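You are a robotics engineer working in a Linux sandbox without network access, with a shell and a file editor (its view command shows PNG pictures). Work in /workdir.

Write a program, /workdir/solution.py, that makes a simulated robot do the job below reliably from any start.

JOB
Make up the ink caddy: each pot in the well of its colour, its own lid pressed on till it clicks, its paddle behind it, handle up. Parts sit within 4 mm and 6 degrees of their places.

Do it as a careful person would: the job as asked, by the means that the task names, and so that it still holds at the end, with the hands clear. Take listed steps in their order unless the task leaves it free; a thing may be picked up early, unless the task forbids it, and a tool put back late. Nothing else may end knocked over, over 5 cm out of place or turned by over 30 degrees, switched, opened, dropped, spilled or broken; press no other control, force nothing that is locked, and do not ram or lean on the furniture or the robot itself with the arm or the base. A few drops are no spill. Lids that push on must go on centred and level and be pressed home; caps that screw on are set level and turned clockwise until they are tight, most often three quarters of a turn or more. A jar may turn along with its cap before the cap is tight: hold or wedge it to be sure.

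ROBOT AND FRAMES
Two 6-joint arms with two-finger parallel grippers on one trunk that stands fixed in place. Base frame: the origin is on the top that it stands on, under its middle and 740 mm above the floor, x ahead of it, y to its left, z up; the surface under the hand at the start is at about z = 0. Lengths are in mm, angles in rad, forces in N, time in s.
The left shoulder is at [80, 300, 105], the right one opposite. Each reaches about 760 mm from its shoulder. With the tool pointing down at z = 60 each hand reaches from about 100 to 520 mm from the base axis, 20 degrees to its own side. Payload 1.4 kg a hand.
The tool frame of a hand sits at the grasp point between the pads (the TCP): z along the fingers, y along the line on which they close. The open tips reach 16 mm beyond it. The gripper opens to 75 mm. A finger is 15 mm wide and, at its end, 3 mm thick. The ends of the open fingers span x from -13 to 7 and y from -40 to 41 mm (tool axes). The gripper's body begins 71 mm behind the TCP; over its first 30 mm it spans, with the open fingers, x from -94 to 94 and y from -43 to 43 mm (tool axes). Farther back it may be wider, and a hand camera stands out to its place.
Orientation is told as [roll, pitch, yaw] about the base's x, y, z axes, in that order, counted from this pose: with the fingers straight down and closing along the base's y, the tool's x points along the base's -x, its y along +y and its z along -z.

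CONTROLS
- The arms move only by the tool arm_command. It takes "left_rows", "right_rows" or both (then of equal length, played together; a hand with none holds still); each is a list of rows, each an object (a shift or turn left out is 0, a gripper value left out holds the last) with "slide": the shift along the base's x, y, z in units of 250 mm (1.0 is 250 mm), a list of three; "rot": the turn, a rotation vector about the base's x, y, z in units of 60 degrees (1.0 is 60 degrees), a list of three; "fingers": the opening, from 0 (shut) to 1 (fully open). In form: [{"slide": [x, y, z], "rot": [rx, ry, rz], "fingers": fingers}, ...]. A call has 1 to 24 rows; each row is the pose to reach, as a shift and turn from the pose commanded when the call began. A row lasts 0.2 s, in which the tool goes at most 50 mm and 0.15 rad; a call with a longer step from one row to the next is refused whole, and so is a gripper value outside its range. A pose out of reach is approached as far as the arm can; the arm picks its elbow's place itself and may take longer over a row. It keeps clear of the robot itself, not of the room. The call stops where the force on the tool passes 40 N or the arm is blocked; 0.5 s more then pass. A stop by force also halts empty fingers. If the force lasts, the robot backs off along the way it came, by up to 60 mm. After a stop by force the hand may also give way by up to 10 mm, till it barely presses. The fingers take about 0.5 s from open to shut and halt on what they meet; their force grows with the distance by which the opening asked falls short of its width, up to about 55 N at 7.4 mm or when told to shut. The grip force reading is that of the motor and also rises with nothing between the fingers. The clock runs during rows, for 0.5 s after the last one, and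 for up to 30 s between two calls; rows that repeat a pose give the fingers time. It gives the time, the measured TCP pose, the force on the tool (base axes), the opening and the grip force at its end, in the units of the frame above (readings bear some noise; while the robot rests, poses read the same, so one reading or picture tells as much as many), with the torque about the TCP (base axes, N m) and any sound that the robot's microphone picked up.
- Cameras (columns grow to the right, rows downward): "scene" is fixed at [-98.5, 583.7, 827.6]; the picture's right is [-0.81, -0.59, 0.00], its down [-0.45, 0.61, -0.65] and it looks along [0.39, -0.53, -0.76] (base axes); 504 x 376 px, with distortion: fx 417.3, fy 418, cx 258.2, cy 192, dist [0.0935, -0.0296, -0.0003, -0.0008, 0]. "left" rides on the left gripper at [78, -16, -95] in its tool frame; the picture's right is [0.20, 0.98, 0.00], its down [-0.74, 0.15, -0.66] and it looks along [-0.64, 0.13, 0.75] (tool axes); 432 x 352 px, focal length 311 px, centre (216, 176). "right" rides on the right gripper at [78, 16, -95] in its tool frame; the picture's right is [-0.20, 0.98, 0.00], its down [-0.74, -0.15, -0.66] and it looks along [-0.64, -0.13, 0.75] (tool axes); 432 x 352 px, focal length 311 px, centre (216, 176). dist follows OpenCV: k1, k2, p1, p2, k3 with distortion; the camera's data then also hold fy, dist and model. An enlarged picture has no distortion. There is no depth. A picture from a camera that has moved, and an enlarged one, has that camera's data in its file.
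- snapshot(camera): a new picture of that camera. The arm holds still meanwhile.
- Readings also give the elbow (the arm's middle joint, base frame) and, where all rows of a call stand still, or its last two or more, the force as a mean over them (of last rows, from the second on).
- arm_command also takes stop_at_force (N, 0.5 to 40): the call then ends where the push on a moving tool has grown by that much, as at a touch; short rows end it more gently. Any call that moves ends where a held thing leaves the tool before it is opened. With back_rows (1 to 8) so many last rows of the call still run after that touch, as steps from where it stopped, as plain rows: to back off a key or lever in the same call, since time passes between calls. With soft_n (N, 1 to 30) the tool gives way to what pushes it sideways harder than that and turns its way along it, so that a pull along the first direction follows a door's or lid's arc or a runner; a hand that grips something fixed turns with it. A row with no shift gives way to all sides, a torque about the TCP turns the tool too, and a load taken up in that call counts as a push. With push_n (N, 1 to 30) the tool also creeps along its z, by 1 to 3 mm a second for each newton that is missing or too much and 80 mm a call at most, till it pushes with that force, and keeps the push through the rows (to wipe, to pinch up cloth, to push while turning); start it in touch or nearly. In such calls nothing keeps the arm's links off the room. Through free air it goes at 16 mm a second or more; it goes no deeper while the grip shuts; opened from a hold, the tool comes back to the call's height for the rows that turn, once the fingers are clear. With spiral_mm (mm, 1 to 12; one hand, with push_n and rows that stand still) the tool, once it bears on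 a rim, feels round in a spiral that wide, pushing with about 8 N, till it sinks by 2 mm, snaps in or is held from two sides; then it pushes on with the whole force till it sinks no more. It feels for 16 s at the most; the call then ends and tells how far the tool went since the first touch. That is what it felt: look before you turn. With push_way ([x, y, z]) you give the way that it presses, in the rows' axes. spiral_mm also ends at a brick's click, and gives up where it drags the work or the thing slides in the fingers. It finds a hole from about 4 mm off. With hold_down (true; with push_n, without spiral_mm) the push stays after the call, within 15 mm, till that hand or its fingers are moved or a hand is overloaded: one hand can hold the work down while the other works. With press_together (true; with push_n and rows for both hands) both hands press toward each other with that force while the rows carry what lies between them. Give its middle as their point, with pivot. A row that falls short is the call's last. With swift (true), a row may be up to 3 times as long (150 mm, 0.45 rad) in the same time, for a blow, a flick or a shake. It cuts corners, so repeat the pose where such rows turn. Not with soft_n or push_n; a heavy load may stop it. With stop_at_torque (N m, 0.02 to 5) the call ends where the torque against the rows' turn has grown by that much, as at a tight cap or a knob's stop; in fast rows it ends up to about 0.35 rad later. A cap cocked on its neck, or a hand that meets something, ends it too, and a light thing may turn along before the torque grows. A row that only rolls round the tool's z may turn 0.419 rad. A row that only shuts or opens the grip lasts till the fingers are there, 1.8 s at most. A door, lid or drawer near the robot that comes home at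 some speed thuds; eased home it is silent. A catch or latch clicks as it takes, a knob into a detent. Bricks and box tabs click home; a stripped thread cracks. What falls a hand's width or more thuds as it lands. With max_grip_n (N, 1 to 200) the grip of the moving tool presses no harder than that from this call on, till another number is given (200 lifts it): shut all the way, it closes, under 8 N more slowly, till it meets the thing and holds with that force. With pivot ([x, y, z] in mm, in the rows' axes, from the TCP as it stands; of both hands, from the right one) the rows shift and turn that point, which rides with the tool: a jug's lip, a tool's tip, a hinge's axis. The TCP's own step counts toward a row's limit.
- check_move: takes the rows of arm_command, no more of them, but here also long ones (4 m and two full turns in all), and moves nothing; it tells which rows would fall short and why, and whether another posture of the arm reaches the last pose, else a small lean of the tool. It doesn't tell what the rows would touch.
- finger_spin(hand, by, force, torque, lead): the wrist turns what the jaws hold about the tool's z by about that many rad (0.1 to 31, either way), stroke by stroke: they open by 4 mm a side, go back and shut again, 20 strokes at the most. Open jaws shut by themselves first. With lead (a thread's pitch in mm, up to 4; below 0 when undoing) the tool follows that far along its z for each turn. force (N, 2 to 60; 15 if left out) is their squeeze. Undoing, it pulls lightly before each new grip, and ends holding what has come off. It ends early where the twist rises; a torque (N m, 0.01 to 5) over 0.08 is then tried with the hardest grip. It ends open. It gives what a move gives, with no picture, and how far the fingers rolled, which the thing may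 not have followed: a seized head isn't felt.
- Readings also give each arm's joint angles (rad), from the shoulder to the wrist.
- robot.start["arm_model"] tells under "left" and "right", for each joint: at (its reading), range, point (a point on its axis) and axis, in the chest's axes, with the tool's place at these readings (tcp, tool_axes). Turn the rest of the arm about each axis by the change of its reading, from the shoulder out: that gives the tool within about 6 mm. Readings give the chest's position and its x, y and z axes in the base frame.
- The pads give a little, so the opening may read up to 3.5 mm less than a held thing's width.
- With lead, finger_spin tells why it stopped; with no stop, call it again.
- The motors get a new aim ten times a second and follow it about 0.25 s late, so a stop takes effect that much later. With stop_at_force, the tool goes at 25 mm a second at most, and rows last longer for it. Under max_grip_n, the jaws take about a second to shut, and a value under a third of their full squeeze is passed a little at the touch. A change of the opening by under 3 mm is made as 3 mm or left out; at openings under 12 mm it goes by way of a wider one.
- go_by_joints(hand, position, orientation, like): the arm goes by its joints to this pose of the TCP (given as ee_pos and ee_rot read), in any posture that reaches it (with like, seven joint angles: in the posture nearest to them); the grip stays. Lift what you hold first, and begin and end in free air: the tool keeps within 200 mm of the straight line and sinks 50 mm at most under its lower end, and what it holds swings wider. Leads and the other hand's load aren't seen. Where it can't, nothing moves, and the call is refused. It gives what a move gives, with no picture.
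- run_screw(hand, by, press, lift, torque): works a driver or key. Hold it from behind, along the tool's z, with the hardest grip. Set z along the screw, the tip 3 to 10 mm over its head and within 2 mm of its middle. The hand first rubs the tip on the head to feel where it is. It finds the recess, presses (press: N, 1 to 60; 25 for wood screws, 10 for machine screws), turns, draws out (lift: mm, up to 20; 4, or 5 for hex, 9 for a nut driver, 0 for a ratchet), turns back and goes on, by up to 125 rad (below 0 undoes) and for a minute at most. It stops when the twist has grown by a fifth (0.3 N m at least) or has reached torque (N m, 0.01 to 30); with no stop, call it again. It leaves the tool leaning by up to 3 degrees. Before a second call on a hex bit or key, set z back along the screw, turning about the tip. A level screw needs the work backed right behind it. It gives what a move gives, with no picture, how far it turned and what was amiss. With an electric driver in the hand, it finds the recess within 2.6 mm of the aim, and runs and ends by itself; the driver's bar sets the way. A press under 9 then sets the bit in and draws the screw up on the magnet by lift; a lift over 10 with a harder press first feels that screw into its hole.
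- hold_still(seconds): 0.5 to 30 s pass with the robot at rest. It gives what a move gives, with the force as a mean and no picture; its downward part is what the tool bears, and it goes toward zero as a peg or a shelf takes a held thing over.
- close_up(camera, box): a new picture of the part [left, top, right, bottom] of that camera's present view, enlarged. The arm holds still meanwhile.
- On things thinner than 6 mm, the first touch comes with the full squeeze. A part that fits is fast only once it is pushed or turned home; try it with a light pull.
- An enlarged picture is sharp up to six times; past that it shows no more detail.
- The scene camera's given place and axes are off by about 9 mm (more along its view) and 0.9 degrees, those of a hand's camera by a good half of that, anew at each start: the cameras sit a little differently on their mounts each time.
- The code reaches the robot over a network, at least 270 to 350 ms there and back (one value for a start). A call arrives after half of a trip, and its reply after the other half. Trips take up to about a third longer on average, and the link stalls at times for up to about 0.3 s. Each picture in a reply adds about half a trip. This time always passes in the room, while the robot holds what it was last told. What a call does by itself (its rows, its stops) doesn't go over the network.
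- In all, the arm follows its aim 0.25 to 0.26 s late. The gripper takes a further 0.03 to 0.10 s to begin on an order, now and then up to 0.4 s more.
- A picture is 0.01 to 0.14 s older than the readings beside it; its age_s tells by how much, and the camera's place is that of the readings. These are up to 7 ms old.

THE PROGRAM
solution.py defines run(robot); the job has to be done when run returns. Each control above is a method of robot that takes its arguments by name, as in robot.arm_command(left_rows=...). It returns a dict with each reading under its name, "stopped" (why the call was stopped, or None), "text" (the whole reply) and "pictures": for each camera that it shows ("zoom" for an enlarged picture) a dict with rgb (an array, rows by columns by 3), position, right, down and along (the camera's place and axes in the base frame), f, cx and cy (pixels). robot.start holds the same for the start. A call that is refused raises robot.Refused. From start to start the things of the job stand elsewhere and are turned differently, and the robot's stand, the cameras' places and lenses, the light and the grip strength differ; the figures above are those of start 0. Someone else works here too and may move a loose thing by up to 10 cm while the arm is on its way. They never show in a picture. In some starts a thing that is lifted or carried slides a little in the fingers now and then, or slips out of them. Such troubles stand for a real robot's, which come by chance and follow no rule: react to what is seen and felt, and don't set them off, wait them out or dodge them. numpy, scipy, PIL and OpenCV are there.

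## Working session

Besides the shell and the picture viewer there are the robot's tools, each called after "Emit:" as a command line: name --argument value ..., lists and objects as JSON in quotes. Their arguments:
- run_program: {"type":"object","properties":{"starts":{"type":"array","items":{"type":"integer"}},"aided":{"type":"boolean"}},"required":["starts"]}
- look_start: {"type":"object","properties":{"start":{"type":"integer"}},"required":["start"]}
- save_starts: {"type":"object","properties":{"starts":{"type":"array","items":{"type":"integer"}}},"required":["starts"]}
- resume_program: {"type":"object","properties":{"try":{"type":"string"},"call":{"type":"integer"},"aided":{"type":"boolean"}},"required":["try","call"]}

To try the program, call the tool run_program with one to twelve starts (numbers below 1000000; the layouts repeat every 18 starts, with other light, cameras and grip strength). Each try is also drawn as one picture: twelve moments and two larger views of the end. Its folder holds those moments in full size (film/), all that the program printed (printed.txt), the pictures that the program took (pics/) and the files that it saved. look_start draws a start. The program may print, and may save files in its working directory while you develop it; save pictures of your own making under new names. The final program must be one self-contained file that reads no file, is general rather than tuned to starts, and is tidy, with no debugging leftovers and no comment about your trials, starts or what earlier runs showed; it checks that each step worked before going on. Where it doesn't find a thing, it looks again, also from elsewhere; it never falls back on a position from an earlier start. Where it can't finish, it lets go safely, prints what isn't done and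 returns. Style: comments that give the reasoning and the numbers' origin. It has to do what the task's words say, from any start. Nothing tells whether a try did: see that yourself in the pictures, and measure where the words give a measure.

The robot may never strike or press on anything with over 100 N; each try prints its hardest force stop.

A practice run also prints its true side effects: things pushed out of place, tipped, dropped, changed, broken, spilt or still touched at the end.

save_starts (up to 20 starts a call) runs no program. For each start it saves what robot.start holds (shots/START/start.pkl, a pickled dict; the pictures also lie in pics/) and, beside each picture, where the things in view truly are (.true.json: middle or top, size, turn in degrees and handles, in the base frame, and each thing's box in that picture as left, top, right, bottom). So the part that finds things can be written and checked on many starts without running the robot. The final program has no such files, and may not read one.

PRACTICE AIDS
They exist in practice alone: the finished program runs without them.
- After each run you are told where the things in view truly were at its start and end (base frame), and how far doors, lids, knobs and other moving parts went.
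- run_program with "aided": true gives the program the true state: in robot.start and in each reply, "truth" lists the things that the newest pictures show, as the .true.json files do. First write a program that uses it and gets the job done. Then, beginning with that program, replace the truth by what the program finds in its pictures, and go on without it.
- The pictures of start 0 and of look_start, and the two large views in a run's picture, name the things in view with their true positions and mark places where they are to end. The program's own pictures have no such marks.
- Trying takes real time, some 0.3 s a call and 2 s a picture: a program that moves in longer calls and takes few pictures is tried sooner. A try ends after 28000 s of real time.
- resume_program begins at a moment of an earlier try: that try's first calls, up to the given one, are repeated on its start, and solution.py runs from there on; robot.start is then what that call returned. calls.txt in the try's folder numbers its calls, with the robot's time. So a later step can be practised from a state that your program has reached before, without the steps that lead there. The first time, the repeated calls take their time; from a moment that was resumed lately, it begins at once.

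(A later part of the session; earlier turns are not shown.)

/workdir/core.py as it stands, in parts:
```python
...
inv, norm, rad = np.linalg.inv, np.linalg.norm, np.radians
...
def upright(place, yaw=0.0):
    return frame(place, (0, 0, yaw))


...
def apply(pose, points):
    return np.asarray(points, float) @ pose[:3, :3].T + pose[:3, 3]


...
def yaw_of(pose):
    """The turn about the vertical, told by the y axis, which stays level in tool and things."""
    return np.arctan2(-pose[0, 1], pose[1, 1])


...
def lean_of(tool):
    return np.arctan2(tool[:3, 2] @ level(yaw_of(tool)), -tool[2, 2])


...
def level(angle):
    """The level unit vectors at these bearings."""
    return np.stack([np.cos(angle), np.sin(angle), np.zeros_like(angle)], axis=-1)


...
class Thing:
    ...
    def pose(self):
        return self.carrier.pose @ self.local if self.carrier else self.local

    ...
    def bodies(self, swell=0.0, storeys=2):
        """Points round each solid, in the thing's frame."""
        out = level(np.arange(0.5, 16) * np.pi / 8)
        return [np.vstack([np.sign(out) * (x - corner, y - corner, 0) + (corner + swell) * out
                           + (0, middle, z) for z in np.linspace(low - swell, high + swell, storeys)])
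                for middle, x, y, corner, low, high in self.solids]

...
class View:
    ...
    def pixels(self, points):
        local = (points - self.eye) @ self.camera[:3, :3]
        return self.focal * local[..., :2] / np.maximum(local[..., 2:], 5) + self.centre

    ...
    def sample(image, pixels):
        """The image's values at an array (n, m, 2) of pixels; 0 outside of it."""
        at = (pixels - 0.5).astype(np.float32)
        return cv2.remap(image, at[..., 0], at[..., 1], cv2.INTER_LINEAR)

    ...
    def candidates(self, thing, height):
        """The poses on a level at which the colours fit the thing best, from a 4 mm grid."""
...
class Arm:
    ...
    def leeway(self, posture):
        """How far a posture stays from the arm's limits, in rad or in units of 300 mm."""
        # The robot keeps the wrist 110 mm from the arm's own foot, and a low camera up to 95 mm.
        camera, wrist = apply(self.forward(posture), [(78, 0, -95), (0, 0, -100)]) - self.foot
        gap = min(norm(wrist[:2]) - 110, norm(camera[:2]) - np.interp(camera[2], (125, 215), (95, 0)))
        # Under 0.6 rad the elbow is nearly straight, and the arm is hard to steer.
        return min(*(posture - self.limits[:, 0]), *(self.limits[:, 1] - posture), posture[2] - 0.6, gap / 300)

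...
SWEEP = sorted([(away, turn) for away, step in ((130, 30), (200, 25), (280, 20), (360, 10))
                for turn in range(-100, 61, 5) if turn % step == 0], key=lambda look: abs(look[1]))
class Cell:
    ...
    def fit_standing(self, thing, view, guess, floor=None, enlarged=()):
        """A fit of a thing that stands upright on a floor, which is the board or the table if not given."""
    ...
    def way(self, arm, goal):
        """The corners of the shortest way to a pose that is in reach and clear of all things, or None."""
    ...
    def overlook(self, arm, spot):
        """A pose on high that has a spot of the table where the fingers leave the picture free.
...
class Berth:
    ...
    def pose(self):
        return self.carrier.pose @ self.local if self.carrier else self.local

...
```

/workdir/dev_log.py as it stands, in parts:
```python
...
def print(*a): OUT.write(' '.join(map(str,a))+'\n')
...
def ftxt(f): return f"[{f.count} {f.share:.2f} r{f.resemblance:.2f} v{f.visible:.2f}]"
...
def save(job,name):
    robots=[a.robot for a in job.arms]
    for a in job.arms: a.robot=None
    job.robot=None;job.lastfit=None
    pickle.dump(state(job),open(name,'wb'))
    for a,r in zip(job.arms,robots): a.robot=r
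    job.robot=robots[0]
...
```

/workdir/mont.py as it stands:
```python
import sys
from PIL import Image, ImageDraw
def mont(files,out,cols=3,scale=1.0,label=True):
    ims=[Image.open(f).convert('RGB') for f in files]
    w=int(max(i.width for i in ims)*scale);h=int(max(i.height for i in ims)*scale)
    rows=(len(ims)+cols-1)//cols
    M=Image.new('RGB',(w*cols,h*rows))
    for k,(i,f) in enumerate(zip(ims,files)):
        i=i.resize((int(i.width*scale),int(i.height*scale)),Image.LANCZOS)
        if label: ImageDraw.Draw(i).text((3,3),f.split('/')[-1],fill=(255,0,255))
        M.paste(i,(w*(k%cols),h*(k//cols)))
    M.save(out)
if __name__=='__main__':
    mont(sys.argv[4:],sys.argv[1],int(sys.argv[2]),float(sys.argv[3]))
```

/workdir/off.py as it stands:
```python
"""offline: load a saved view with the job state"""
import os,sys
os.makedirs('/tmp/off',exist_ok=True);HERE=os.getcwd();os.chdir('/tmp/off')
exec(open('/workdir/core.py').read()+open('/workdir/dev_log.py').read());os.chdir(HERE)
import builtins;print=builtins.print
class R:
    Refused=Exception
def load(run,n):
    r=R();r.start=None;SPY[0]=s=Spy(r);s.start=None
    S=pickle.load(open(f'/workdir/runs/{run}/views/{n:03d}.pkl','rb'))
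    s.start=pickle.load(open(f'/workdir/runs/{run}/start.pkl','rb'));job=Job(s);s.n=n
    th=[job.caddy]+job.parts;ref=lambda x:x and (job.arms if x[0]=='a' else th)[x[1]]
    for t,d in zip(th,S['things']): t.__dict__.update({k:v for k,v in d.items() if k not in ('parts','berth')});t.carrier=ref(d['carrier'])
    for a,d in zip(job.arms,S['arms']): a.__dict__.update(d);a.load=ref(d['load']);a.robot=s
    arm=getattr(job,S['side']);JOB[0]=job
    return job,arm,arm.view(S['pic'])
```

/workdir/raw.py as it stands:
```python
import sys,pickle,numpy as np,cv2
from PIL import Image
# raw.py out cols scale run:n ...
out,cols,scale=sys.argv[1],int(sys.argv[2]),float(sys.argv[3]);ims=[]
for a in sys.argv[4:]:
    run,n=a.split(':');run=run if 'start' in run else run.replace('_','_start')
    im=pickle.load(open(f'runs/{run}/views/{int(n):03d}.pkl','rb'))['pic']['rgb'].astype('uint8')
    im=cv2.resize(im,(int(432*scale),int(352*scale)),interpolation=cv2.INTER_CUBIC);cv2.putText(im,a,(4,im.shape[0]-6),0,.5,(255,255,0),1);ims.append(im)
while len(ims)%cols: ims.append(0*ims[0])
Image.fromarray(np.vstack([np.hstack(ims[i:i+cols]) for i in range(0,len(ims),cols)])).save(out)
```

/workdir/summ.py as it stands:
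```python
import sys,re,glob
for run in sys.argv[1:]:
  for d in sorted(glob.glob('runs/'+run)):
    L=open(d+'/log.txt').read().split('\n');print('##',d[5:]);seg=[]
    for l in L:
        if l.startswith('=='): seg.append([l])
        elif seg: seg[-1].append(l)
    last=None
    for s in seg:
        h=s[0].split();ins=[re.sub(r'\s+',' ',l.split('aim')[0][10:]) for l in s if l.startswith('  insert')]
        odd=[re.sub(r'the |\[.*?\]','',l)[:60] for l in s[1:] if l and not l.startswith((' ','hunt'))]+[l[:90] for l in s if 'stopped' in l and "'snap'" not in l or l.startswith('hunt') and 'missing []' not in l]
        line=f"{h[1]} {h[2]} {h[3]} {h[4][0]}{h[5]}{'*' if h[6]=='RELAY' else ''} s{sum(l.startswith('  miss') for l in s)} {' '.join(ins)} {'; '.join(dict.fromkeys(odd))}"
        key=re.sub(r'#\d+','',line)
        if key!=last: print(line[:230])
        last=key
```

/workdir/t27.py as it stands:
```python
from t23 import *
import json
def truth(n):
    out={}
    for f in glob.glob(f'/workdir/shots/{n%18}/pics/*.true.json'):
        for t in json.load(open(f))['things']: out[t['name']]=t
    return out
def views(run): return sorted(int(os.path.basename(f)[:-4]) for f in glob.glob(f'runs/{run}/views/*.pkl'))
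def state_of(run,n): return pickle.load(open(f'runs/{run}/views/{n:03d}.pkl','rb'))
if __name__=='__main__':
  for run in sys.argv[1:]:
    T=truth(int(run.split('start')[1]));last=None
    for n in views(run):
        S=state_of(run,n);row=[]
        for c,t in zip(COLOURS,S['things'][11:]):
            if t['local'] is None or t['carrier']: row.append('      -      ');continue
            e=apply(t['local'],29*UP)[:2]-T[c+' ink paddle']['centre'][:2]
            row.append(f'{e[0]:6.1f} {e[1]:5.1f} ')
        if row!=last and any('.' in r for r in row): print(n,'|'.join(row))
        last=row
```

Emit:
run_program --starts '[15,40,36,38,41,42]'

```text
start 15: the program ran to its end; ended at 1382 s after 674 calls; force stops 0; side effects: none; picture: runs/030_start15/film.png
truly, at the start (base frame, mm): ink caddy middle [339.0, -48.0, 25.0], turned -95.0 degrees; blue ink pot middle [404.0, 309.0, 35.0], turned -84.0 degrees; blue ink paddle middle [411.0, -416.0, 59.0], turned -90.0 degrees; yellow ink pot middle [280.0, 341.0, 35.0], turned -84.0 degrees; yellow ink paddle middle [411.0, -278.0, 59.0], turned -90.0 degrees; red ink pot middle [381.0, 382.0, 35.0], turned -84.0 degrees; red ink paddle middle [411.0, -370.0, 59.0], turned -90.0 degrees; white ink pot middle [397.0, 233.0, 35.0], turned -84.0 degrees; white ink paddle middle [411.0, -462.0, 59.0], turned -90.0 degrees; black ink pot middle [289.0, 251.0, 35.0], turned -84.0 degrees; black ink paddle middle [411.0, -324.0, 59.0], turned -90.0 degrees; blue pot lid middle [343.0, -456.0, 16.0], turned 80.0 degrees; yellow pot lid middle [330.0, -292.0, 16.0], turned -90.0 degrees; red pot lid middle [250.0, -330.0, 16.0], turned -90.0 degrees; white pot lid middle [330.0, -370.0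, 16.0], turned -90.0 degrees; black pot lid middle [251.0, -424.0, 16.0], turned 3.0 degrees
truly, at the end (base frame, mm): ink caddy middle [339.0, -48.0, 25.0], turned -95.0 degrees; blue ink pot middle [335.0, 81.0, 40.0], turned -171.0 degrees; blue ink paddle middle [399.0, 75.0, 64.0], turned -96.0 degrees; yellow ink pot middle [328.0, 17.0, 40.0], turned -178.0 degrees; yellow ink paddle middle [394.0, 12.0, 64.0], turned -95.0 degrees; red ink pot middle [324.0, -47.0, 40.0], turned 172.0 degrees; red ink paddle middle [388.0, -51.0, 64.0], turned -95.0 degrees; white ink pot middle [318.0, -110.0, 40.0], turned -162.0 degrees; white ink paddle middle [381.0, -116.0, 64.0], turned -95.0 degrees; black ink pot middle [314.0, -174.0, 40.0], turned 158.0 degrees; black ink paddle middle [379.0, -180.0, 64.0], turned -95.0 degrees; blue pot lid middle [335.0, 81.0, 62.0], turned 123.0 degrees; yellow pot lid middle [328.0, 17.0, 62.0], turned -102.0 degrees; red pot lid middle [324.0, -47.0, 62.0], turned 23.0 degrees; white pot lid middle [318.0, -110.0, 62.0], turned 39.0 degrees; black pot lid middle [314.0, -174.0, 62.0], turned 91.0 degrees

start 40: the program ran to its end; ended at 1754 s after 808 calls; force stops 0; side effects: none; picture: runs/030_start40/film.png
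truly, at the start (base frame, mm): ink caddy middle [372.0, -2.0, 25.0], turned 85.0 degrees; blue ink pot middle [379.0, 324.0, 35.0], turned -114.0 degrees; blue ink paddle middle [396.0, -379.0, 59.0], turned -94.0 degrees; yellow ink pot middle [287.0, 413.0, 35.0], turned -114.0 degrees; yellow ink paddle middle [405.0, -241.0, 59.0], turned -94.0 degrees; red ink pot middle [395.0, 398.0, 35.0], turned -114.0 degrees; red ink paddle middle [398.0, -333.0, 59.0], turned -94.0 degrees; white ink pot middle [334.0, 261.0, 35.0], turned -114.0 degrees; white ink paddle middle [393.0, -424.0, 59.0], turned -94.0 degrees; black ink pot middle [251.0, 331.0, 35.0], turned -114.0 degrees; black ink paddle middle [402.0, -287.0, 59.0], turned -94.0 degrees; blue pot lid middle [313.0, -405.0, 16.0], turned -94.0 degrees; yellow pot lid middle [323.0, -250.0, 16.0], turned -94.0 degrees; red pot lid middle [238.0, -294.0, 16.0], turned -97.0 degrees; white pot lid middle [318.0, -327.0, 16.0], turned -94.0 degrees; black pot lid middle [232.0, -374.0, 16.0], turned 134.0 degrees
truly, at the end (base frame, mm): ink caddy middle [372.0, -2.0, 25.0], turned 85.0 degrees; blue ink pot middle [375.0, -130.0, 40.0], turned 132.0 degrees; blue ink paddle middle [309.0, -124.0, 64.0], turned -95.0 degrees; yellow ink pot middle [382.0, -68.0, 40.0], turned 120.0 degrees; yellow ink paddle middle [318.0, -60.0, 64.0], turned -95.0 degrees; red ink pot middle [387.0, -2.0, 40.0], turned 147.0 degrees; red ink paddle middle [321.0, 4.0, 64.0], turned -95.0 degrees; white ink pot middle [393.0, 61.0, 40.0], turned 158.0 degrees; white ink paddle middle [330.0, 67.0, 64.0], turned -96.0 degrees; black ink pot middle [226.0, 282.0, 32.0], turned 153.0 degrees; black ink paddle middle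 [333.0, 129.0, 64.0], turned -95.0 degrees; blue pot lid middle [375.0, -130.0, 62.0], turned 49.0 degrees; yellow pot lid middle [382.0, -68.0, 62.0], turned -109.0 degrees; red pot lid middle [387.0, -2.0, 62.0], turned 16.0 degrees; white pot lid middle [393.0, 61.0, 62.0], turned -95.0 degrees; black pot lid middle [232.0, -374.0, 16.0], turned 134.0 degrees

start 36: the program ran to its end; ended at 1383 s after 663 calls; force stops 0; side effects: none; picture: runs/030_start36/film.png
truly, at the start (base frame, mm): ink caddy middle [354.0, -8.0, 25.0], turned -99.0 degrees; blue ink pot middle [398.0, 354.0, 35.0], turned -106.0 degrees; blue ink paddle middle [412.0, -366.0, 59.0], turned -90.0 degrees; yellow ink pot middle [295.0, 430.0, 35.0], turned -106.0 degrees; yellow ink paddle middle [414.0, -228.0, 59.0], turned -90.0 degrees; red ink pot middle [404.0, 430.0, 35.0], turned -106.0 degrees; red ink paddle middle [411.0, -321.0, 59.0], turned -90.0 degrees; white ink pot middle [363.0, 286.0, 35.0], turned -106.0 degrees; white ink paddle middle [412.0, -412.0, 59.0], turned -90.0 degrees; black ink pot middle [270.0, 344.0, 35.0], turned -106.0 degrees; black ink paddle middle [413.0, -276.0, 59.0], turned -90.0 degrees; blue pot lid middle [330.0, -397.0, 16.0], turned -90.0 degrees; yellow pot lid middle [331.0, -241.0, 16.0], turned -90.0 degrees; red pot lid middle [239.0, -286.0, 16.0], turned -63.0 degrees; white pot lid middle [330.0, -319.0, 16.0], turned -90.0 degrees; black pot lid middle [250.0, -359.0, 16.0], turned -90.0 degrees
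truly, at the end (base frame, mm): ink caddy middle [354.0, -8.0, 25.0], turned -99.0 degrees; blue ink pot middle [358.0, 122.0, 40.0], turned 153.0 degrees; blue ink paddle middle [421.0, 111.0, 64.0], turned -99.0 degrees; yellow ink pot middle [349.0, 58.0, 40.0], turned 134.0 degrees; yellow ink paddle middle [414.0, 48.0, 64.0], turned -99.0 degrees; red ink pot middle [339.0, -6.0, 40.0], turned 145.0 degrees; red ink paddle middle [404.0, -15.0, 64.0], turned -99.0 degrees; white ink pot middle [328.0, -68.0, 40.0], turned 172.0 degrees; white ink paddle middle [390.0, -79.0, 64.0], turned -99.0 degrees; black ink pot middle [318.0, -132.0, 40.0], turned 130.0 degrees; black ink paddle middle [381.0, -142.0, 64.0], turned -98.0 degrees; blue pot lid middle [358.0, 122.0, 62.0], turned 54.0 degrees; yellow pot lid middle [349.0, 58.0, 62.0], turned -109.0 degrees; red pot lid middle [339.0, -6.0, 62.0], turned 33.0 degrees; white pot lid middle [328.0, -68.0, 62.0], turned 48.0 degrees; black pot lid middle [318.0, -132.0, 62.0], turned 12.0 degrees

start 38: the program ran to its end; ended at 391 s after 173 calls; force stops 0; side effects: none; picture: runs/030_start38/film.png
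truly, at the start (base frame, mm): ink caddy middle [309.0, -51.0, 25.0], turned -99.0 degrees; blue ink pot middle [366.0, 298.0, 35.0], turned -89.0 degrees; blue ink paddle middle [361.0, -416.0, 59.0], turned -90.0 degrees; yellow ink pot middle [245.0, 342.0, 35.0], turned -89.0 degrees; yellow ink paddle middle [361.0, -278.0, 59.0], turned -90.0 degrees; red ink pot middle [358.0, 385.0, 35.0], turned 88.0 degrees; red ink paddle middle [361.0, -370.0, 59.0], turned -90.0 degrees; white ink pot middle [352.0, 223.0, 35.0], turned -89.0 degrees; white ink paddle middle [361.0, -462.0, 59.0], turned -90.0 degrees; black ink paddle middle [361.0, -324.0, 59.0], turned -90.0 degrees; blue pot lid middle [280.0, -448.0, 16.0], turned -90.0 degrees; yellow pot lid middle [280.0, -292.0, 16.0], turned -90.0 degrees; red pot lid middle [200.0, -330.0, 16.0], turned -90.0 degrees; white pot lid middle [280.0, -370.0, 16.0], turned -90.0 degrees; black pot lid middle [200.0, -410.0, 16.0], turned -90.0 degrees; pot board middle [291.0, 297.0, 5.0], turned -89.0 degrees
truly, at the end (base frame, mm): ink caddy middle [309.0, -51.0, 25.0], turned -99.0 degrees; blue ink pot middle [366.0, 298.0, 35.0], turned -89.0 degrees; blue ink paddle middle [361.0, -416.0, 59.0], turned -90.0 degrees; yellow ink pot middle [245.0, 342.0, 35.0], turned -89.0 degrees; yellow ink paddle middle [361.0, -278.0, 59.0], turned -90.0 degrees; red ink paddle middle [361.0, -370.0, 59.0], turned -90.0 degrees; white ink pot middle [352.0, 223.0, 35.0], turned -89.0 degrees; white ink paddle middle [361.0, -462.0, 59.0], turned -90.0 degrees; black ink pot middle [247.0, 252.0, 35.0], turned -89.0 degrees; black ink paddle middle [361.0, -324.0, 59.0], turned -90.0 degrees; blue pot lid middle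 [280.0, -448.0, 16.0], turned -90.0 degrees; yellow pot lid middle [280.0, -292.0, 16.0], turned -90.0 degrees; red pot lid middle [200.0, -330.0, 16.0], turned -90.0 degrees; white pot lid middle [280.0, -370.0, 16.0], turned -90.0 degrees; black pot lid middle [200.0, -410.0, 16.0], turned -90.0 degrees; lid board middle [275.0, -370.0, 19.0], turned -90.0 degrees

start 41: the program ran to its end; ended at 1652 s after 783 calls; force stops 0; side effects: none; picture: runs/030_start41/film.png
truly, at the start (base frame, mm): ink caddy middle [349.0, 4.0, 25.0], turned -87.0 degrees; blue ink pot middle [395.0, 319.0, 35.0], turned -93.0 degrees; blue ink paddle middle [402.0, -378.0, 59.0], turned -92.0 degrees; yellow ink pot middle [278.0, 371.0, 35.0], turned -93.0 degrees; yellow ink paddle middle [408.0, -240.0, 59.0], turned -92.0 degrees; red ink pot middle [384.0, 395.0, 35.0], turned -93.0 degrees; red ink paddle middle [404.0, -332.0, 59.0], turned -92.0 degrees; white ink pot middle [360.0, 225.0, 35.0], turned 160.0 degrees; white ink paddle middle [401.0, -424.0, 59.0], turned -92.0 degrees; black ink pot middle [289.0, 278.0, 35.0], turned 172.0 degrees; black ink paddle middle [406.0, -286.0, 59.0], turned -92.0 degrees; blue pot lid middle [320.0, -406.0, 16.0], turned -92.0 degrees; yellow pot lid middle [326.0, -250.0, 16.0], turned -92.0 degrees; red pot lid middle [245.0, -285.0, 16.0], turned -92.0 degrees; white pot lid middle [323.0, -328.0, 16.0], turned -92.0 degrees; black pot lid middle [241.0, -365.0, 16.0], turned -92.0 degrees
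truly, at the end (base frame, mm): ink caddy middle [349.0, 4.0, 25.0], turned -87.0 degrees; blue ink pot middle [326.0, 131.0, 40.0], turned -169.0 degrees; blue ink paddle middle [390.0, 135.0, 64.0], turned -87.0 degrees; yellow ink pot middle [331.0, 68.0, 40.0], turned 170.0 degrees; yellow ink paddle middle [396.0, 71.0, 64.0], turned -87.0 degrees; red ink pot middle [335.0, 3.0, 40.0], turned 173.0 degrees; red ink paddle middle [396.0, 7.0, 64.0], turned -87.0 degrees; white ink pot middle [337.0, -60.0, 40.0], turned 101.0 degrees; white ink paddle middle [400.0, -57.0, 64.0], turned -87.0 degrees; black ink paddle middle [406.0, -120.0, 64.0], turned -87.0 degrees; blue pot lid middle [326.0, 131.0, 62.0], turned 79.0 degrees; yellow pot lid middle [331.0, 68.0, 62.0], turned -88.0 degrees; red pot lid middle [335.0, 3.0, 62.0], turned -64.0 degrees; white pot lid middle [337.0, -60.0, 62.0], turned 57.0 degrees; pot board middle [320.0, 323.0, 5.0], turned -93.0 degrees; lid board middle [318.0, -328.0, 19.0], turned -92.0 degrees

start 42: the program ran to its end; ended at 1255 s after 603 calls; force stops 0; side effects: none; picture: runs/030_start42/film.png
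truly, at the start (base frame, mm): ink caddy middle [325.0, -46.0, 25.0], turned -77.0 degrees; blue ink pot middle [396.0, 281.0, 35.0], turned -96.0 degrees; blue ink paddle middle [398.0, -416.0, 59.0], turned -90.0 degrees; yellow ink pot middle [281.0, 339.0, 35.0], turned -96.0 degrees; yellow ink paddle middle [397.0, -278.0, 59.0], turned -90.0 degrees; red ink pot middle [389.0, 357.0, 35.0], turned -96.0 degrees; red ink paddle middle [398.0, -370.0, 59.0], turned -90.0 degrees; white ink pot middle [373.0, 208.0, 35.0], turned -96.0 degrees; white ink paddle middle [398.0, -462.0, 59.0], turned -90.0 degrees; black ink pot middle [271.0, 249.0, 35.0], turned -96.0 degrees; black ink paddle middle [396.0, -324.0, 59.0], turned -90.0 degrees; blue pot lid middle [317.0, -449.0, 16.0], turned -90.0 degrees; yellow pot lid middle [326.0, -288.0, 16.0], turned -25.0 degrees; red pot lid middle [236.0, -331.0, 16.0], turned -90.0 degrees; white pot lid middle [316.0, -371.0, 16.0], turned -90.0 degrees; black pot lid middle [236.0, -411.0, 16.0], turned -90.0 degrees
truly, at the end (base frame, mm): ink caddy middle [325.0, -46.0, 25.0], turned -77.0 degrees; blue ink pot middle [279.0, 76.0, 40.0], turned -160.0 degrees; blue ink paddle middle [345.0, 89.0, 64.0], turned -77.0 degrees; yellow ink pot middle [295.0, 14.0, 40.0], turned -169.0 degrees; yellow ink paddle middle [356.0, 27.0, 64.0], turned -76.0 degrees; red ink pot middle [311.0, -49.0, 40.0], turned -172.0 degrees; red ink paddle middle [370.0, -35.0, 64.0], turned -77.0 degrees; white ink pot middle [325.0, -113.0, 40.0], turned -172.0 degrees; white ink paddle middle [388.0, -97.0, 64.0], turned -77.0 degrees; black ink paddle middle [400.0, -159.0, 64.0], turned -76.0 degrees; blue pot lid middle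 [279.0, 76.0, 62.0], turned 54.0 degrees; yellow pot lid middle [295.0, 14.0, 62.0], turned -40.0 degrees; red pot lid middle [311.0, -49.0, 62.0], turned 51.0 degrees; white pot lid middle [325.0, -113.0, 62.0], turned 73.0 degrees; black pot lid middle [340.0, -175.0, 62.0], turned -59.0 degrees; lid board middle [311.0, -371.0, 19.0], turned -90.0 degrees
```

```bash
cd /workdir; cat /tmp/m1.txt | cut -c1-200; echo; cut -c1-220 runs/030_start38/log.txt | tail -12; python3 summ.py '030_start4[01]' | cut -c1-200; for s in 15 36 42; do tail -2 runs/030_start$s/log.txt | head -1; done
```

```text
15 [239. -48.] 291 2163 13 
 bla l10 r10,whi l10,red l10,yel l10,blu l10,
,blu r10,yel r10,red r10,whi r10,bla r10,
,blu r30,yel r14,red r10,whi r10,bla r10,

3 [269.   6.] 292 2138 15 
 bla l14,whi l10,red l10,yel l10,blu l10,
,blu r14,yel r10,red r10,whi r10,bla r10,
,blu r14 l14,yel r26,red r14,whi r10,bla r10,

7 [266. -37.] 276 2044 19 
 bla l22,whi l10,red l10,yel l10,blu l10,
,blu r10,yel r10,red r10,whi r10,bla r10,
,blu r30,yel r18,red r10,whi r10,bla r10,

15 [269.  12.] 294 2171 38 
 bla l14,whi l10,red l10,yel l10,blu l10,
,blu r26,yel r10,red r10,whi r10,bla r10,
,blu r14 l14,yel r30,red r14,whi r10,bla r10,

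3 [299.  66.] 350 2610 35 
 bla l10,whi l10,red l10,yel l10,blu l10,
,blu r10 l10,yel r10 l10,red r10,whi r10,bla r10,
,blu r18 l14,yel r18 l14,red r26,whi r18,bla r10,

7 [296.  23.] 330 2496 22 
 bla l14,whi l10,red l10,yel l10,blu l10,
,blu r10 l10,yel r10,red r10,whi r10,bla r10,
,blu r18 l14,yel r18 l14,red r18,whi r10,bla r10,

0 [284. -68.] 293 2149 14 
 bla l10 r10,whi l18,red l10,yel l10,blu l10,
,blu r10,yel r10,red r10,whi r10,bla r10,
,blu r30,yel r14,red r10,whi r10,bla r10,

3 [299. -54.] 293 2142 17 
 bla l10 r10,whi l18,red l10,yel l10,blu l10,
,blu r10,yel r10,red r10,whi r10,bla r10,
,blu r30,yel r18,red r10,whi r10,bla r10,

7 [296. -97.] 310 2329 16 
 bla l10 r10,whi l10 r10,red l14,yel l10,blu l10,
,blu r10,yel r10,red r10,whi r10,bla r10,
,blu r22,yel r14,red r10,whi r10,bla r10,


  locate #112 yellow pot False [51 0.84 r0.15 v0.67] 
  locate #114 red pot False [33 0.44 r0.31 v0.81] 
  locate #122 white pot False [11 0.18 r0.32 v0.56] 
  locate #124 white pot False [25 0.31 r0.29 v0.71] 
  #172 stopped stopped in row 6 (left hand): the arm was blocked; the commanded pose is now the measured one {'the left forearm leant on something, up to 16 N': '', 'stops so far': 1, 'stopped in row 6 (left hand)': 'the
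  #172 text ['the left forearm leant on something, up to 16 N', 'stops so far: 1', 'stopped in row 6 (left hand): the arm was blocked; the commanded pose is now the measured one']
  held #172 [ 0.4 -2.5 -1.2] F [0.3 0.2 0.7] lean 5.0 yaw 60.0
the left hand was held up on its way to [205. 551. 150.]
  #173 stopped None {'stops so far': 1}
  #173 text ['stops so far: 1']
not done: blue pot, yellow pot, red pot, white pot, black pot, blue lid, yellow lid, red lid, white lid, black lid, blue paddle, yellow paddle, red paddle, white paddle, black paddle
END 173
## 030_start40
blue pot #50 l10* s2 69 True [0.3 1. 1.9]  
blue pot #74 r10 s3 98 True [ 0.3 -0.9 -1.1]  
yellow pot #103 l10* s2 124 True [0.2 0. 1.9]  
yellow pot #129 r10 s2 149 True [ 0.6 -0.6 0.1]  
red pot #154 l14 s3 182 True [-0.2 0.1 -0. ]  
white pot #187 l10 s0  white pot isn't seen where it was
white pot #196 l14 s3 216 True [-0.2 0.1 -0.9]  
black pot #221 l10 s0  black pot has slipped out of left hand; left hand was held up on its way to ;   #230 stopped stopped in row 7 (left hand): the held thing left the tool; the commanded p;   #230 
white lid #309 r30* s0  white lid isn't seen where it was
white lid #316 r10* s2 334 True [0.8 0.6 1.6]  
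white lid #339 l10 s2 364 True [-0.7 0.9 0.1]  
red lid #369 r10 s3 401 True [ 0.1 0.2 -0.6]  
yellow lid #406 r10 s3 432 True [ 0. 0.4 -0.9]  
blue lid #437 r10 s4 467 True [ 0.1 0.4 -0.4]  
black paddle #472 r10* s4 508 True [ 1.3 0.2 -2.1]  
black paddle #517 l14 s0  black paddle isn't seen where it was
black paddle #524 l18 s5 566 True [ 1.7 -1.9 -1. ]  
white paddle #571 r26 s5 615 True [ 0.3 -0.2 0.3]  
red paddle #620 r10 s4 650 True [ 2. 0.7 -0.5]  
yellow paddle #655 r10 s2 675 True [ 1.2 0.5 -2.4]  
blue paddle #680 r10 s4 713 True [ 1.6 0.3 -2.7]  right hand has no clear way to 
black pot #808 l18 s0  right hand has no clear way to ; not done: black pot, black lid; END 808
## 030_start41
black pot #48 l10* s2 65 True [-0.9 0.9 2.2]  
black pot #70 r10 s3 97 True [-0.6 -0. -1. ]  
white pot #102 l14 s4 136 True [-0.2 0.3 1. ]  
red pot #141 l10 s3 163 True [-0.4 0.2 -0.2]  
yellow pot #168 l10 s0  yellow pot has slipped out of left hand;   #176 stopped stopped in row 5 (left hand): the held thing left the tool; the commanded p;   #176 text ['stopped in row 5 (left hand):
yellow pot #178 l14 s3 204 True [-0.1 0.6 -0.3]  
blue pot #209 l10 s4 236 True [ 0.6 -0.6 -0.8]  
blue lid #241 r10* s2 265 True [-0. 0.6 1.7]  
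blue lid #270 l10 s3 295 True [ 0.3 -0.3 0. ]  
yellow lid #300 r10 s3 333 True [ 0.2 -0.1 -0.8]  
red lid #338 r10 s3 368 True [ 0.9 0.9 -0.5]  
white lid #373 r10 s3 399 True [-0.1 -0.2 0.2]  
black lid #404 r10 s4 434 True [-0.5 -0.2 0.2]  
blue paddle #439 r18* s3 472 True [ 0.5 0.6 -0.3]  
blue paddle #477 l18 s9 535 True [ 0.8 0.5 -1.5]  
yellow paddle #540 r18* s5 583 True [-0.5 0.8 0.3]  
yellow paddle #588 l18 s3 614 True [ 0.2 0.1 -1.2]  
red paddle #619 r18 s3 649 True [2.3 0.7 0.5]  
white paddle #654 r10 s5 700 True [0.2 0.6 0.7]  
black paddle #707 r10 s8 771 True [ 1.6 -0.2 -3.8]  caddy is made up; END 783
the caddy is made up
the caddy is made up
the caddy is made up
```

```bash
cd /workdir && cut -c1-250 runs/030_start38/log.txt | head -8; grep -n -A12 "black pot #221" runs/030_start40/log.txt | cut -c1-250; tail -12 runs/030_start40/log.txt | cut -c1-250; python3 mont.py pics/m.png 3 0.9 $(ls runs/030_start38/film/* | tail -2) $(ls runs/030_start40/film/* | tail -1); ls runs/030_start38/film runs/030_start38/views | tr '\n' ' '
```

```text
calib left [0.9 1.1 0.4 0.5 0.6 0.7 0.8] [ 0.  -0.3 -0.3  2.4  1.4  0.8] [ 77.1 -19.7 -99.7] z -1.7 [301.  -47.2   0. ] tilt [0. 0.] yaw -99.1 # 19
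hunt # 31 missing [] ['blue pot [352.7 303.8   7.3] 9', 'yellow pot [232.9 346.4   9.4] 9', 'red pot [344.7 391.    7.2] 9', 'white pot [341.5 227.8   7.3] 9', 'black pot [234.9 256.6   7.3] 9']
calib right [0.5 0.7 0.6 0.5 0.7 0.7 0.8] [ 0.  -0.5 -0.6 -2.2 -1.4 -0.5] [ 66.7  17.  -89.3] z 1.9 [316.2 -49.    0. ] tilt [0. 0.] yaw -98.9 # 48
  locate #96 blue pot False [20 0.43 r0.22 v0.51] 
  locate #110 yellow pot False [40 0.93 r0.17 v0.47] 
  locate #112 yellow pot False [51 0.84 r0.15 v0.67] 
  locate #114 red pot False [33 0.44 r0.31 v0.81] 
  locate #122 white pot False [11 0.18 r0.32 v0.56] 
111:== black pot #221 left 10 direct [410.9 127.9  13.6]
112-  settle #226 [ 0.6 -0.   1.4]
113-  grip #228 0.0 -> 43.9 52.7 at [256.6 333.7  50.1]
114-  #230 stopped stopped in row 7 (left hand): the held thing left the tool; the commanded pose is now the measured one {'stopped in row 7 (left hand)': 'the held thing left the tool; the commanded pose is now the measured one'}
115-  #230 text ['stopped in row 7 (left hand): the held thing left the tool; the commanded pose is now the measured one']
116-  held #230 [ 1.7 -0.7  4. ] F [ 1.7 -0.2  0.4] lean 11.0 yaw -20.0
117-the black pot has slipped out of the left hand
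118-  locate #232 black pot False [26 0.18 r0.28 v0.94] 
119-  locate #234 black pot False [24 0.16 r0.00 v1.00] 
120-  locate #236 black pot False [20 0.43 r0.15 v0.51] 
121-  locate #238 black pot False [36 0.24 r0.00 v1.00] 
122-  locate #240 black pot False [13 0.20 r0.19 v0.69] 
123-  locate #242 black pot False [28 0.19 r0.00 v0.98] 
  locate #802 black pot False [22 0.24 r0.06 v1.00] 
  locate #804 black pot False [29 0.31 r0.28 v1.00] 
  locate #806 black pot False [15 0.15 r0.27 v1.00] 
  locate #808 black pot False [10 0.19 r0.27 v0.56] 
the right hand has no clear way to [ 210. -380.  150.]
== black pot #808 left 18 direct [409.4 127.8  14.3]
the right hand has no clear way to [ 210. -380.  150.]
the right hand has no clear way to [ 210. -380.  150.]
the right hand has no clear way to [ 210. -380.  150.]
the right hand has no clear way to [ 210. -380.  150.]
not done: black pot, black lid
END 808
runs/030_start38/film: 00_0s.png 01_20s.png 02_47s.png 03_68s.png 04_87s.png 05_107s.png 06_141s.png 07_176s.png 08_220s.png 09_269s.png 10_336s.png 11_391s.png  runs/030_start38/views: 005.pkl 007.pkl 009.pkl 011.pkl 013.pkl 015.pkl 017.pkl 019.pkl 021.pkl 023.pkl 025.pkl 027.pkl 029.pkl 031.pkl 034.pkl 036.pkl 038.pkl 040.pkl 042.pkl 044.pkl 046.pkl 048.pkl 050.pkl 052.pkl 054.pkl 056.pkl 058.pkl 060.pkl 062.pkl 064.pkl 066.pkl 068.pkl 070.pkl 072.pkl 074.pkl 076.pkl 078.pkl 080.pkl 082.pkl 084.pkl 087.pkl 090.pkl 093.pkl 096.pkl 099.pkl 102.pkl 105.pkl 108.pkl 110.pkl 112.pkl 114.pkl 118.pkl 120.pkl 122.pkl 124.pkl 126.pkl 128.pkl 130.pkl 132.pkl 134.pkl 136.pkl 138.pkl 140.pkl 142.pkl 144.pkl 146.pkl 148.pkl 150.pkl 152.pkl 155.pkl 158.pkl 161.pkl 164.pkl 167.pkl 170.pkl 
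```

View /workdir/pics/m.png

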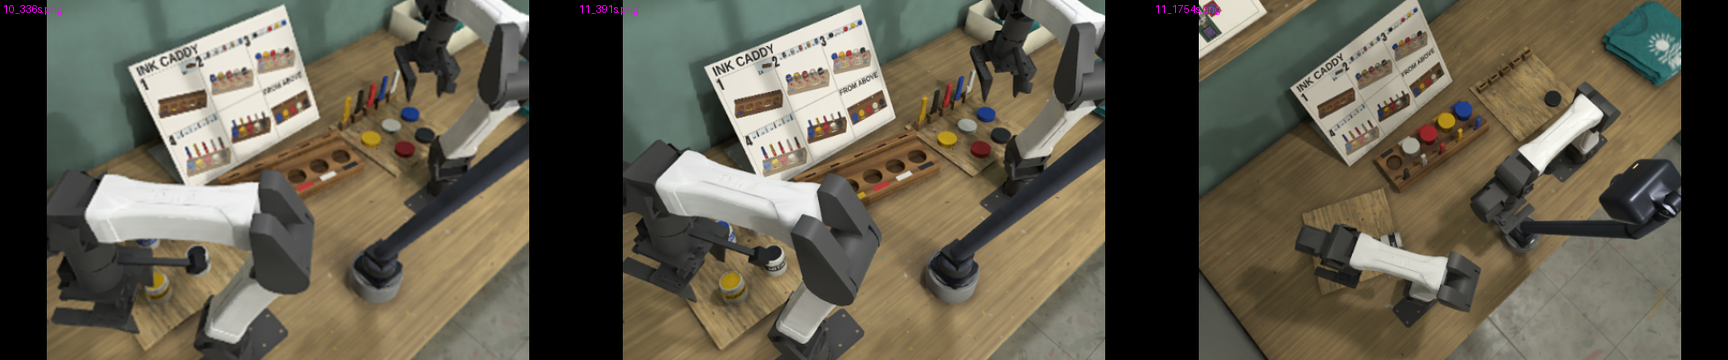

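```bash
cd /workdir && grep -c "^==" runs/02[0-9]_*/log.txt runs/030*/log.txt | sed 's|runs/||; s|/log.txt||' | tr '\n' ' '; echo; for f in runs/*/log.txt; do awk -v f=$f '/^==/{c=$2" "$3" "$4; k++} /grip #[0-9]+ 0.0/{g=$2" z="$NF} /stopped stopped.*left the tool/{print f, "carry",k, c, "grip",g, $1,$5,$6} /slipped out/{print f,"   ",$0}' $f; done | sed 's|runs/||; s|/log.txt||' | cut -c1-130; tail -3 runs/030_start38/calls.txt | cut -c1-400
```

```text
020_start1:2 021_start1:2 022_start12:0 022_start2:0 023_start11:0 023_start14:0 023_start16:0 023_start2:0 023_start23:0 023_start6:0 023_start8:0 023_start9:0 024_start1:0 024_start11:0 024_start13:0 024_start14:0 024_start16:0 024_start20:0 024_start22:0 024_start28:0 024_start3:0 024_start5:0 024_start7:0 024_start8:0 025_start13:0 025_start3:0 026_start13:29 026_start3:33 027_start3:0 028_start1:17 028_start11:32 028_start13:28 028_start3:23 028_start4:32 028_start7:23 029_start10:19 029_start11:21 029_start15:0 029_start17:19 029_start4:22 029_start7:19 030_start15:19 030_start36:19 030_start38:0 030_start40:22 030_start41:20 030_start42:17 
028_start13 carry 4 red pot #145 grip #153 z=47.9] #155 row 4
028_start13     the red pot has slipped out of the left hand
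028_start3 carry 1 black pot #64 grip #72 z=49.7] #74 row 4
028_start3     the black pot has slipped out of the left hand
028_start4 carry 4 yellow pot #131 grip #139 z=43.1] #141 row 6
028_start4     the yellow pot has slipped out of the right hand
028_start7 carry 6 yellow pot #201 grip #208 z=50.8] #210 row 5
028_start7     the yellow pot has slipped out of the left hand
029_start4 carry 3 yellow pot #95 grip #104 z=49.7] #106 row 6
029_start4     the yellow pot has slipped out of the left hand
030_start40 carry 8 black pot #221 grip #228 z=50.1] #230 row 7
030_start40     the black pot has slipped out of the left hand
030_start41 carry 5 yellow pot #168 grip #174 z=50.5] #176 row 5
030_start41     the yellow pot has slipped out of the left hand
171 385.7 s arm_command
172 387.9 s arm_command
173 390.6 s arm_command
```

```bash
cd /workdir && python3 - <<'E'
from t27 import *
import off
for n in (50,52,54,56,58,60,170):
    job,arm,v=load('030_start38',n);print(n,arm.side,[str(t) for t in job.parts if t.local is None],arm.pose[:3,3])
for n in (164,167,170):
    job,arm,v=load('030_start38',n);print(n,arm.pose[:3,3],np.degrees([yaw_of(arm.pose),lean_of(arm.pose)]),arm.posture.round(2).tolist())
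print(arm.limits.round(2).tolist())
job,arm,v=load('030_start40',808);print(arm.side,job.right.pose[:3,3],np.degrees([yaw_of(job.right.pose),lean_of(job.right.pose)]),job.right.posture.round(2).tolist(),job.right.leeway(job.right.aim))
E
python3 raw.py pics/m.png 4 0.8 030_38:50 030_38:52 030_38:54 030_38:56 030_38:58 030_38:60 030_38:167 030_38:170
```

```text
50 right ['blue lid', 'yellow lid', 'red lid', 'white lid', 'black lid', 'blue paddle', 'yellow paddle', 'red paddle', 'white paddle', 'black paddle'] [ 197.5 -298.5  151.4]
52 right ['red lid', 'blue paddle', 'white paddle'] [ 254.2 -298.8  148.8]
54 right ['red lid', 'blue paddle', 'white paddle'] [ 333.4 -299.2  148.9]
56 right ['red lid', 'white paddle'] [ 329.2 -247.1  149.4]
58 right ['red lid', 'white paddle'] [ 328.5 -346.4  148.7]
60 right ['red lid', 'white paddle'] [ 240.6 -225.8  150.2]
170 left ['red lid'] [204.8  48.8 149.5]
164 [164.5 117.8 149.2] [-60.4   4.8] [1.05, -0.14, 1.84, 1.32, 1.54, -0.02]
167 [165.  482.6 149.5] [60.1  4.4] [-1.05, -0.13, 1.83, 1.32, 1.55, -0.01]
170 [204.8  48.8 149.5] [-60.1   4.9] [1.05, 0.16, 1.53, 1.32, 1.54, -0.02]
[[-2.58, 3.02], [-1.54, 2.06], [0.03, 3.05], [-1.54, 1.54], [0.03, 3.11], [-2.06, 2.06]]
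right [ 81.5  -3.  151.1] [90.2  4.9] [1.55, 0.17, 1.52, 1.32, 1.5, -0.01] 0.2185384670894157
```

View /workdir/pics/m.png

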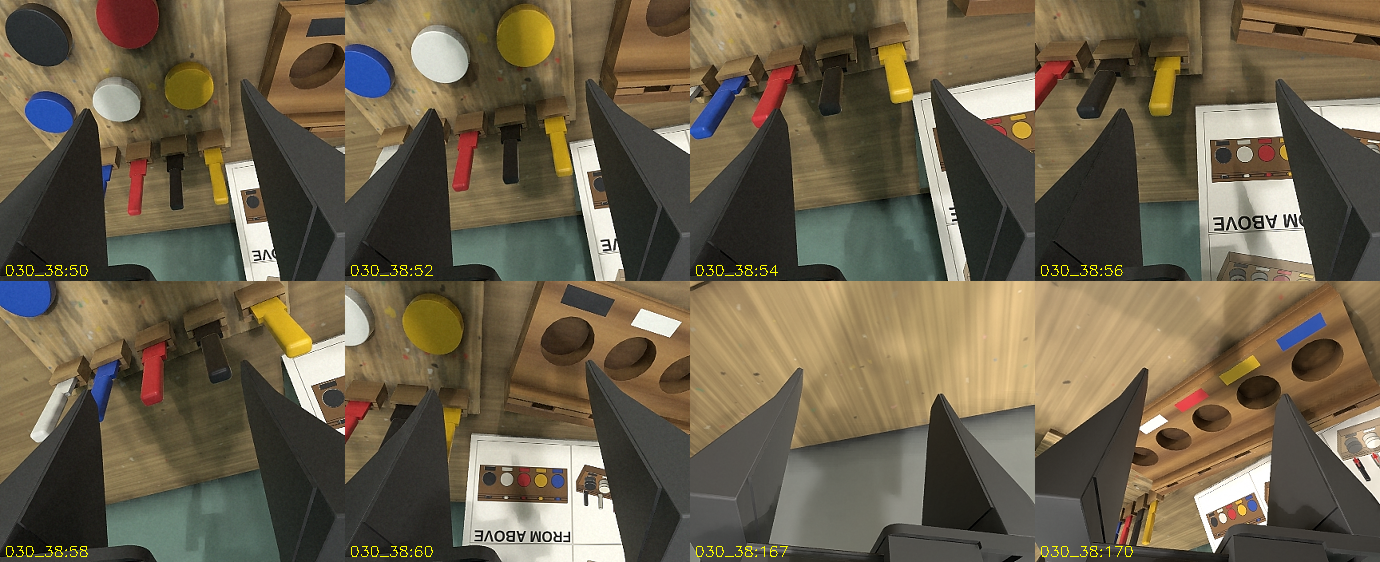

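```bash
cd /workdir && python3 - <<'E'
from t27 import *
import off
for n in views('030_start38'):
    if not 50<=n<=116: continue
    job,arm,v=load('030_start38',n);th=job.lids[2];P=upright((186,-328,9))
    c=v.pixels(apply(P,np.vstack(th.bodies())));vis=v.sample(v.open,c[None]).mean()
    if vis>.2:
        f=job.fit_standing(th,v,P);print(n,arm.pose[:3,3],np.degrees([yaw_of(arm.pose),lean_of(arm.pose)]),round(vis,2),ftxt(f),f.pose[:3,3],[p[:2,3] for p in v.candidates(th,9.)])
job,arm,v=load('030_start38',50)
for away,turn in SWEEP:
    if away==130:
        p=job.overlook(arm,(arm.base+away*level(rad(turn)*arm.outward))[:2]);print(turn,p is not None and (p[:3,3],np.degrees([yaw_of(p),lean_of(p)]),job.way(arm,p) is not None))
E
```

```text
50 [ 197.5 -298.5  151.4] [0.1 5.6] 0.56 [33 0.97 r0.55 v0.63] [ 192.7 -327.3    9.5] [array([ 200., -328.]), array([ 388., -376.]), array([ 400., -388.]), array([ 492., -424.])]
68 [ 183.4 -231.9  150. ] [24.9  5.6] 0.41 [10 0.45 r0.19 v0.41] [ 185.4 -323.4    9. ] [array([ 524., -168.]), array([548.,   4.]), array([ 196., -324.]), array([ 208., -320.])]
70 [ 183.9 -364.4  148.4] [-25.5   4.3] 0.41 [9 0.43 r0.18 v0.39] [ 184.7 -329.4    9.1] [array([ 196., -328.]), array([ 388., -384.]), array([ 284., -328.])]
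0 False
-30 False
30 False
-60 False
60 False
-90 False
```

```bash
cd /workdir && python3 -c "
from PIL import Image
im=Image.open('runs/030_start38/film.png');print(im.size);w,h=im.size;im.crop((0,h*11//20,w,h)).resize((1300,int(1300*(h-h*11//20)/w))).save('pics/m.png')"; python3 mock2.py 2; grep -c . runs/030_start38/calls.txt; ls runs/030_start38
```

```text
(1280, 1000)
2 [309. -51.] 244 1837 11 
 bla l10 r10,whi l18,red l10,yel l10,blu l10,
,yel r10,red r10,whi r10,
,blu r22 l14,yel r22,red r10,bla r10,

173
calls.txt
film
film.png
log.txt
ov
pics
printed.txt
solution.py
start.pkl
views
```

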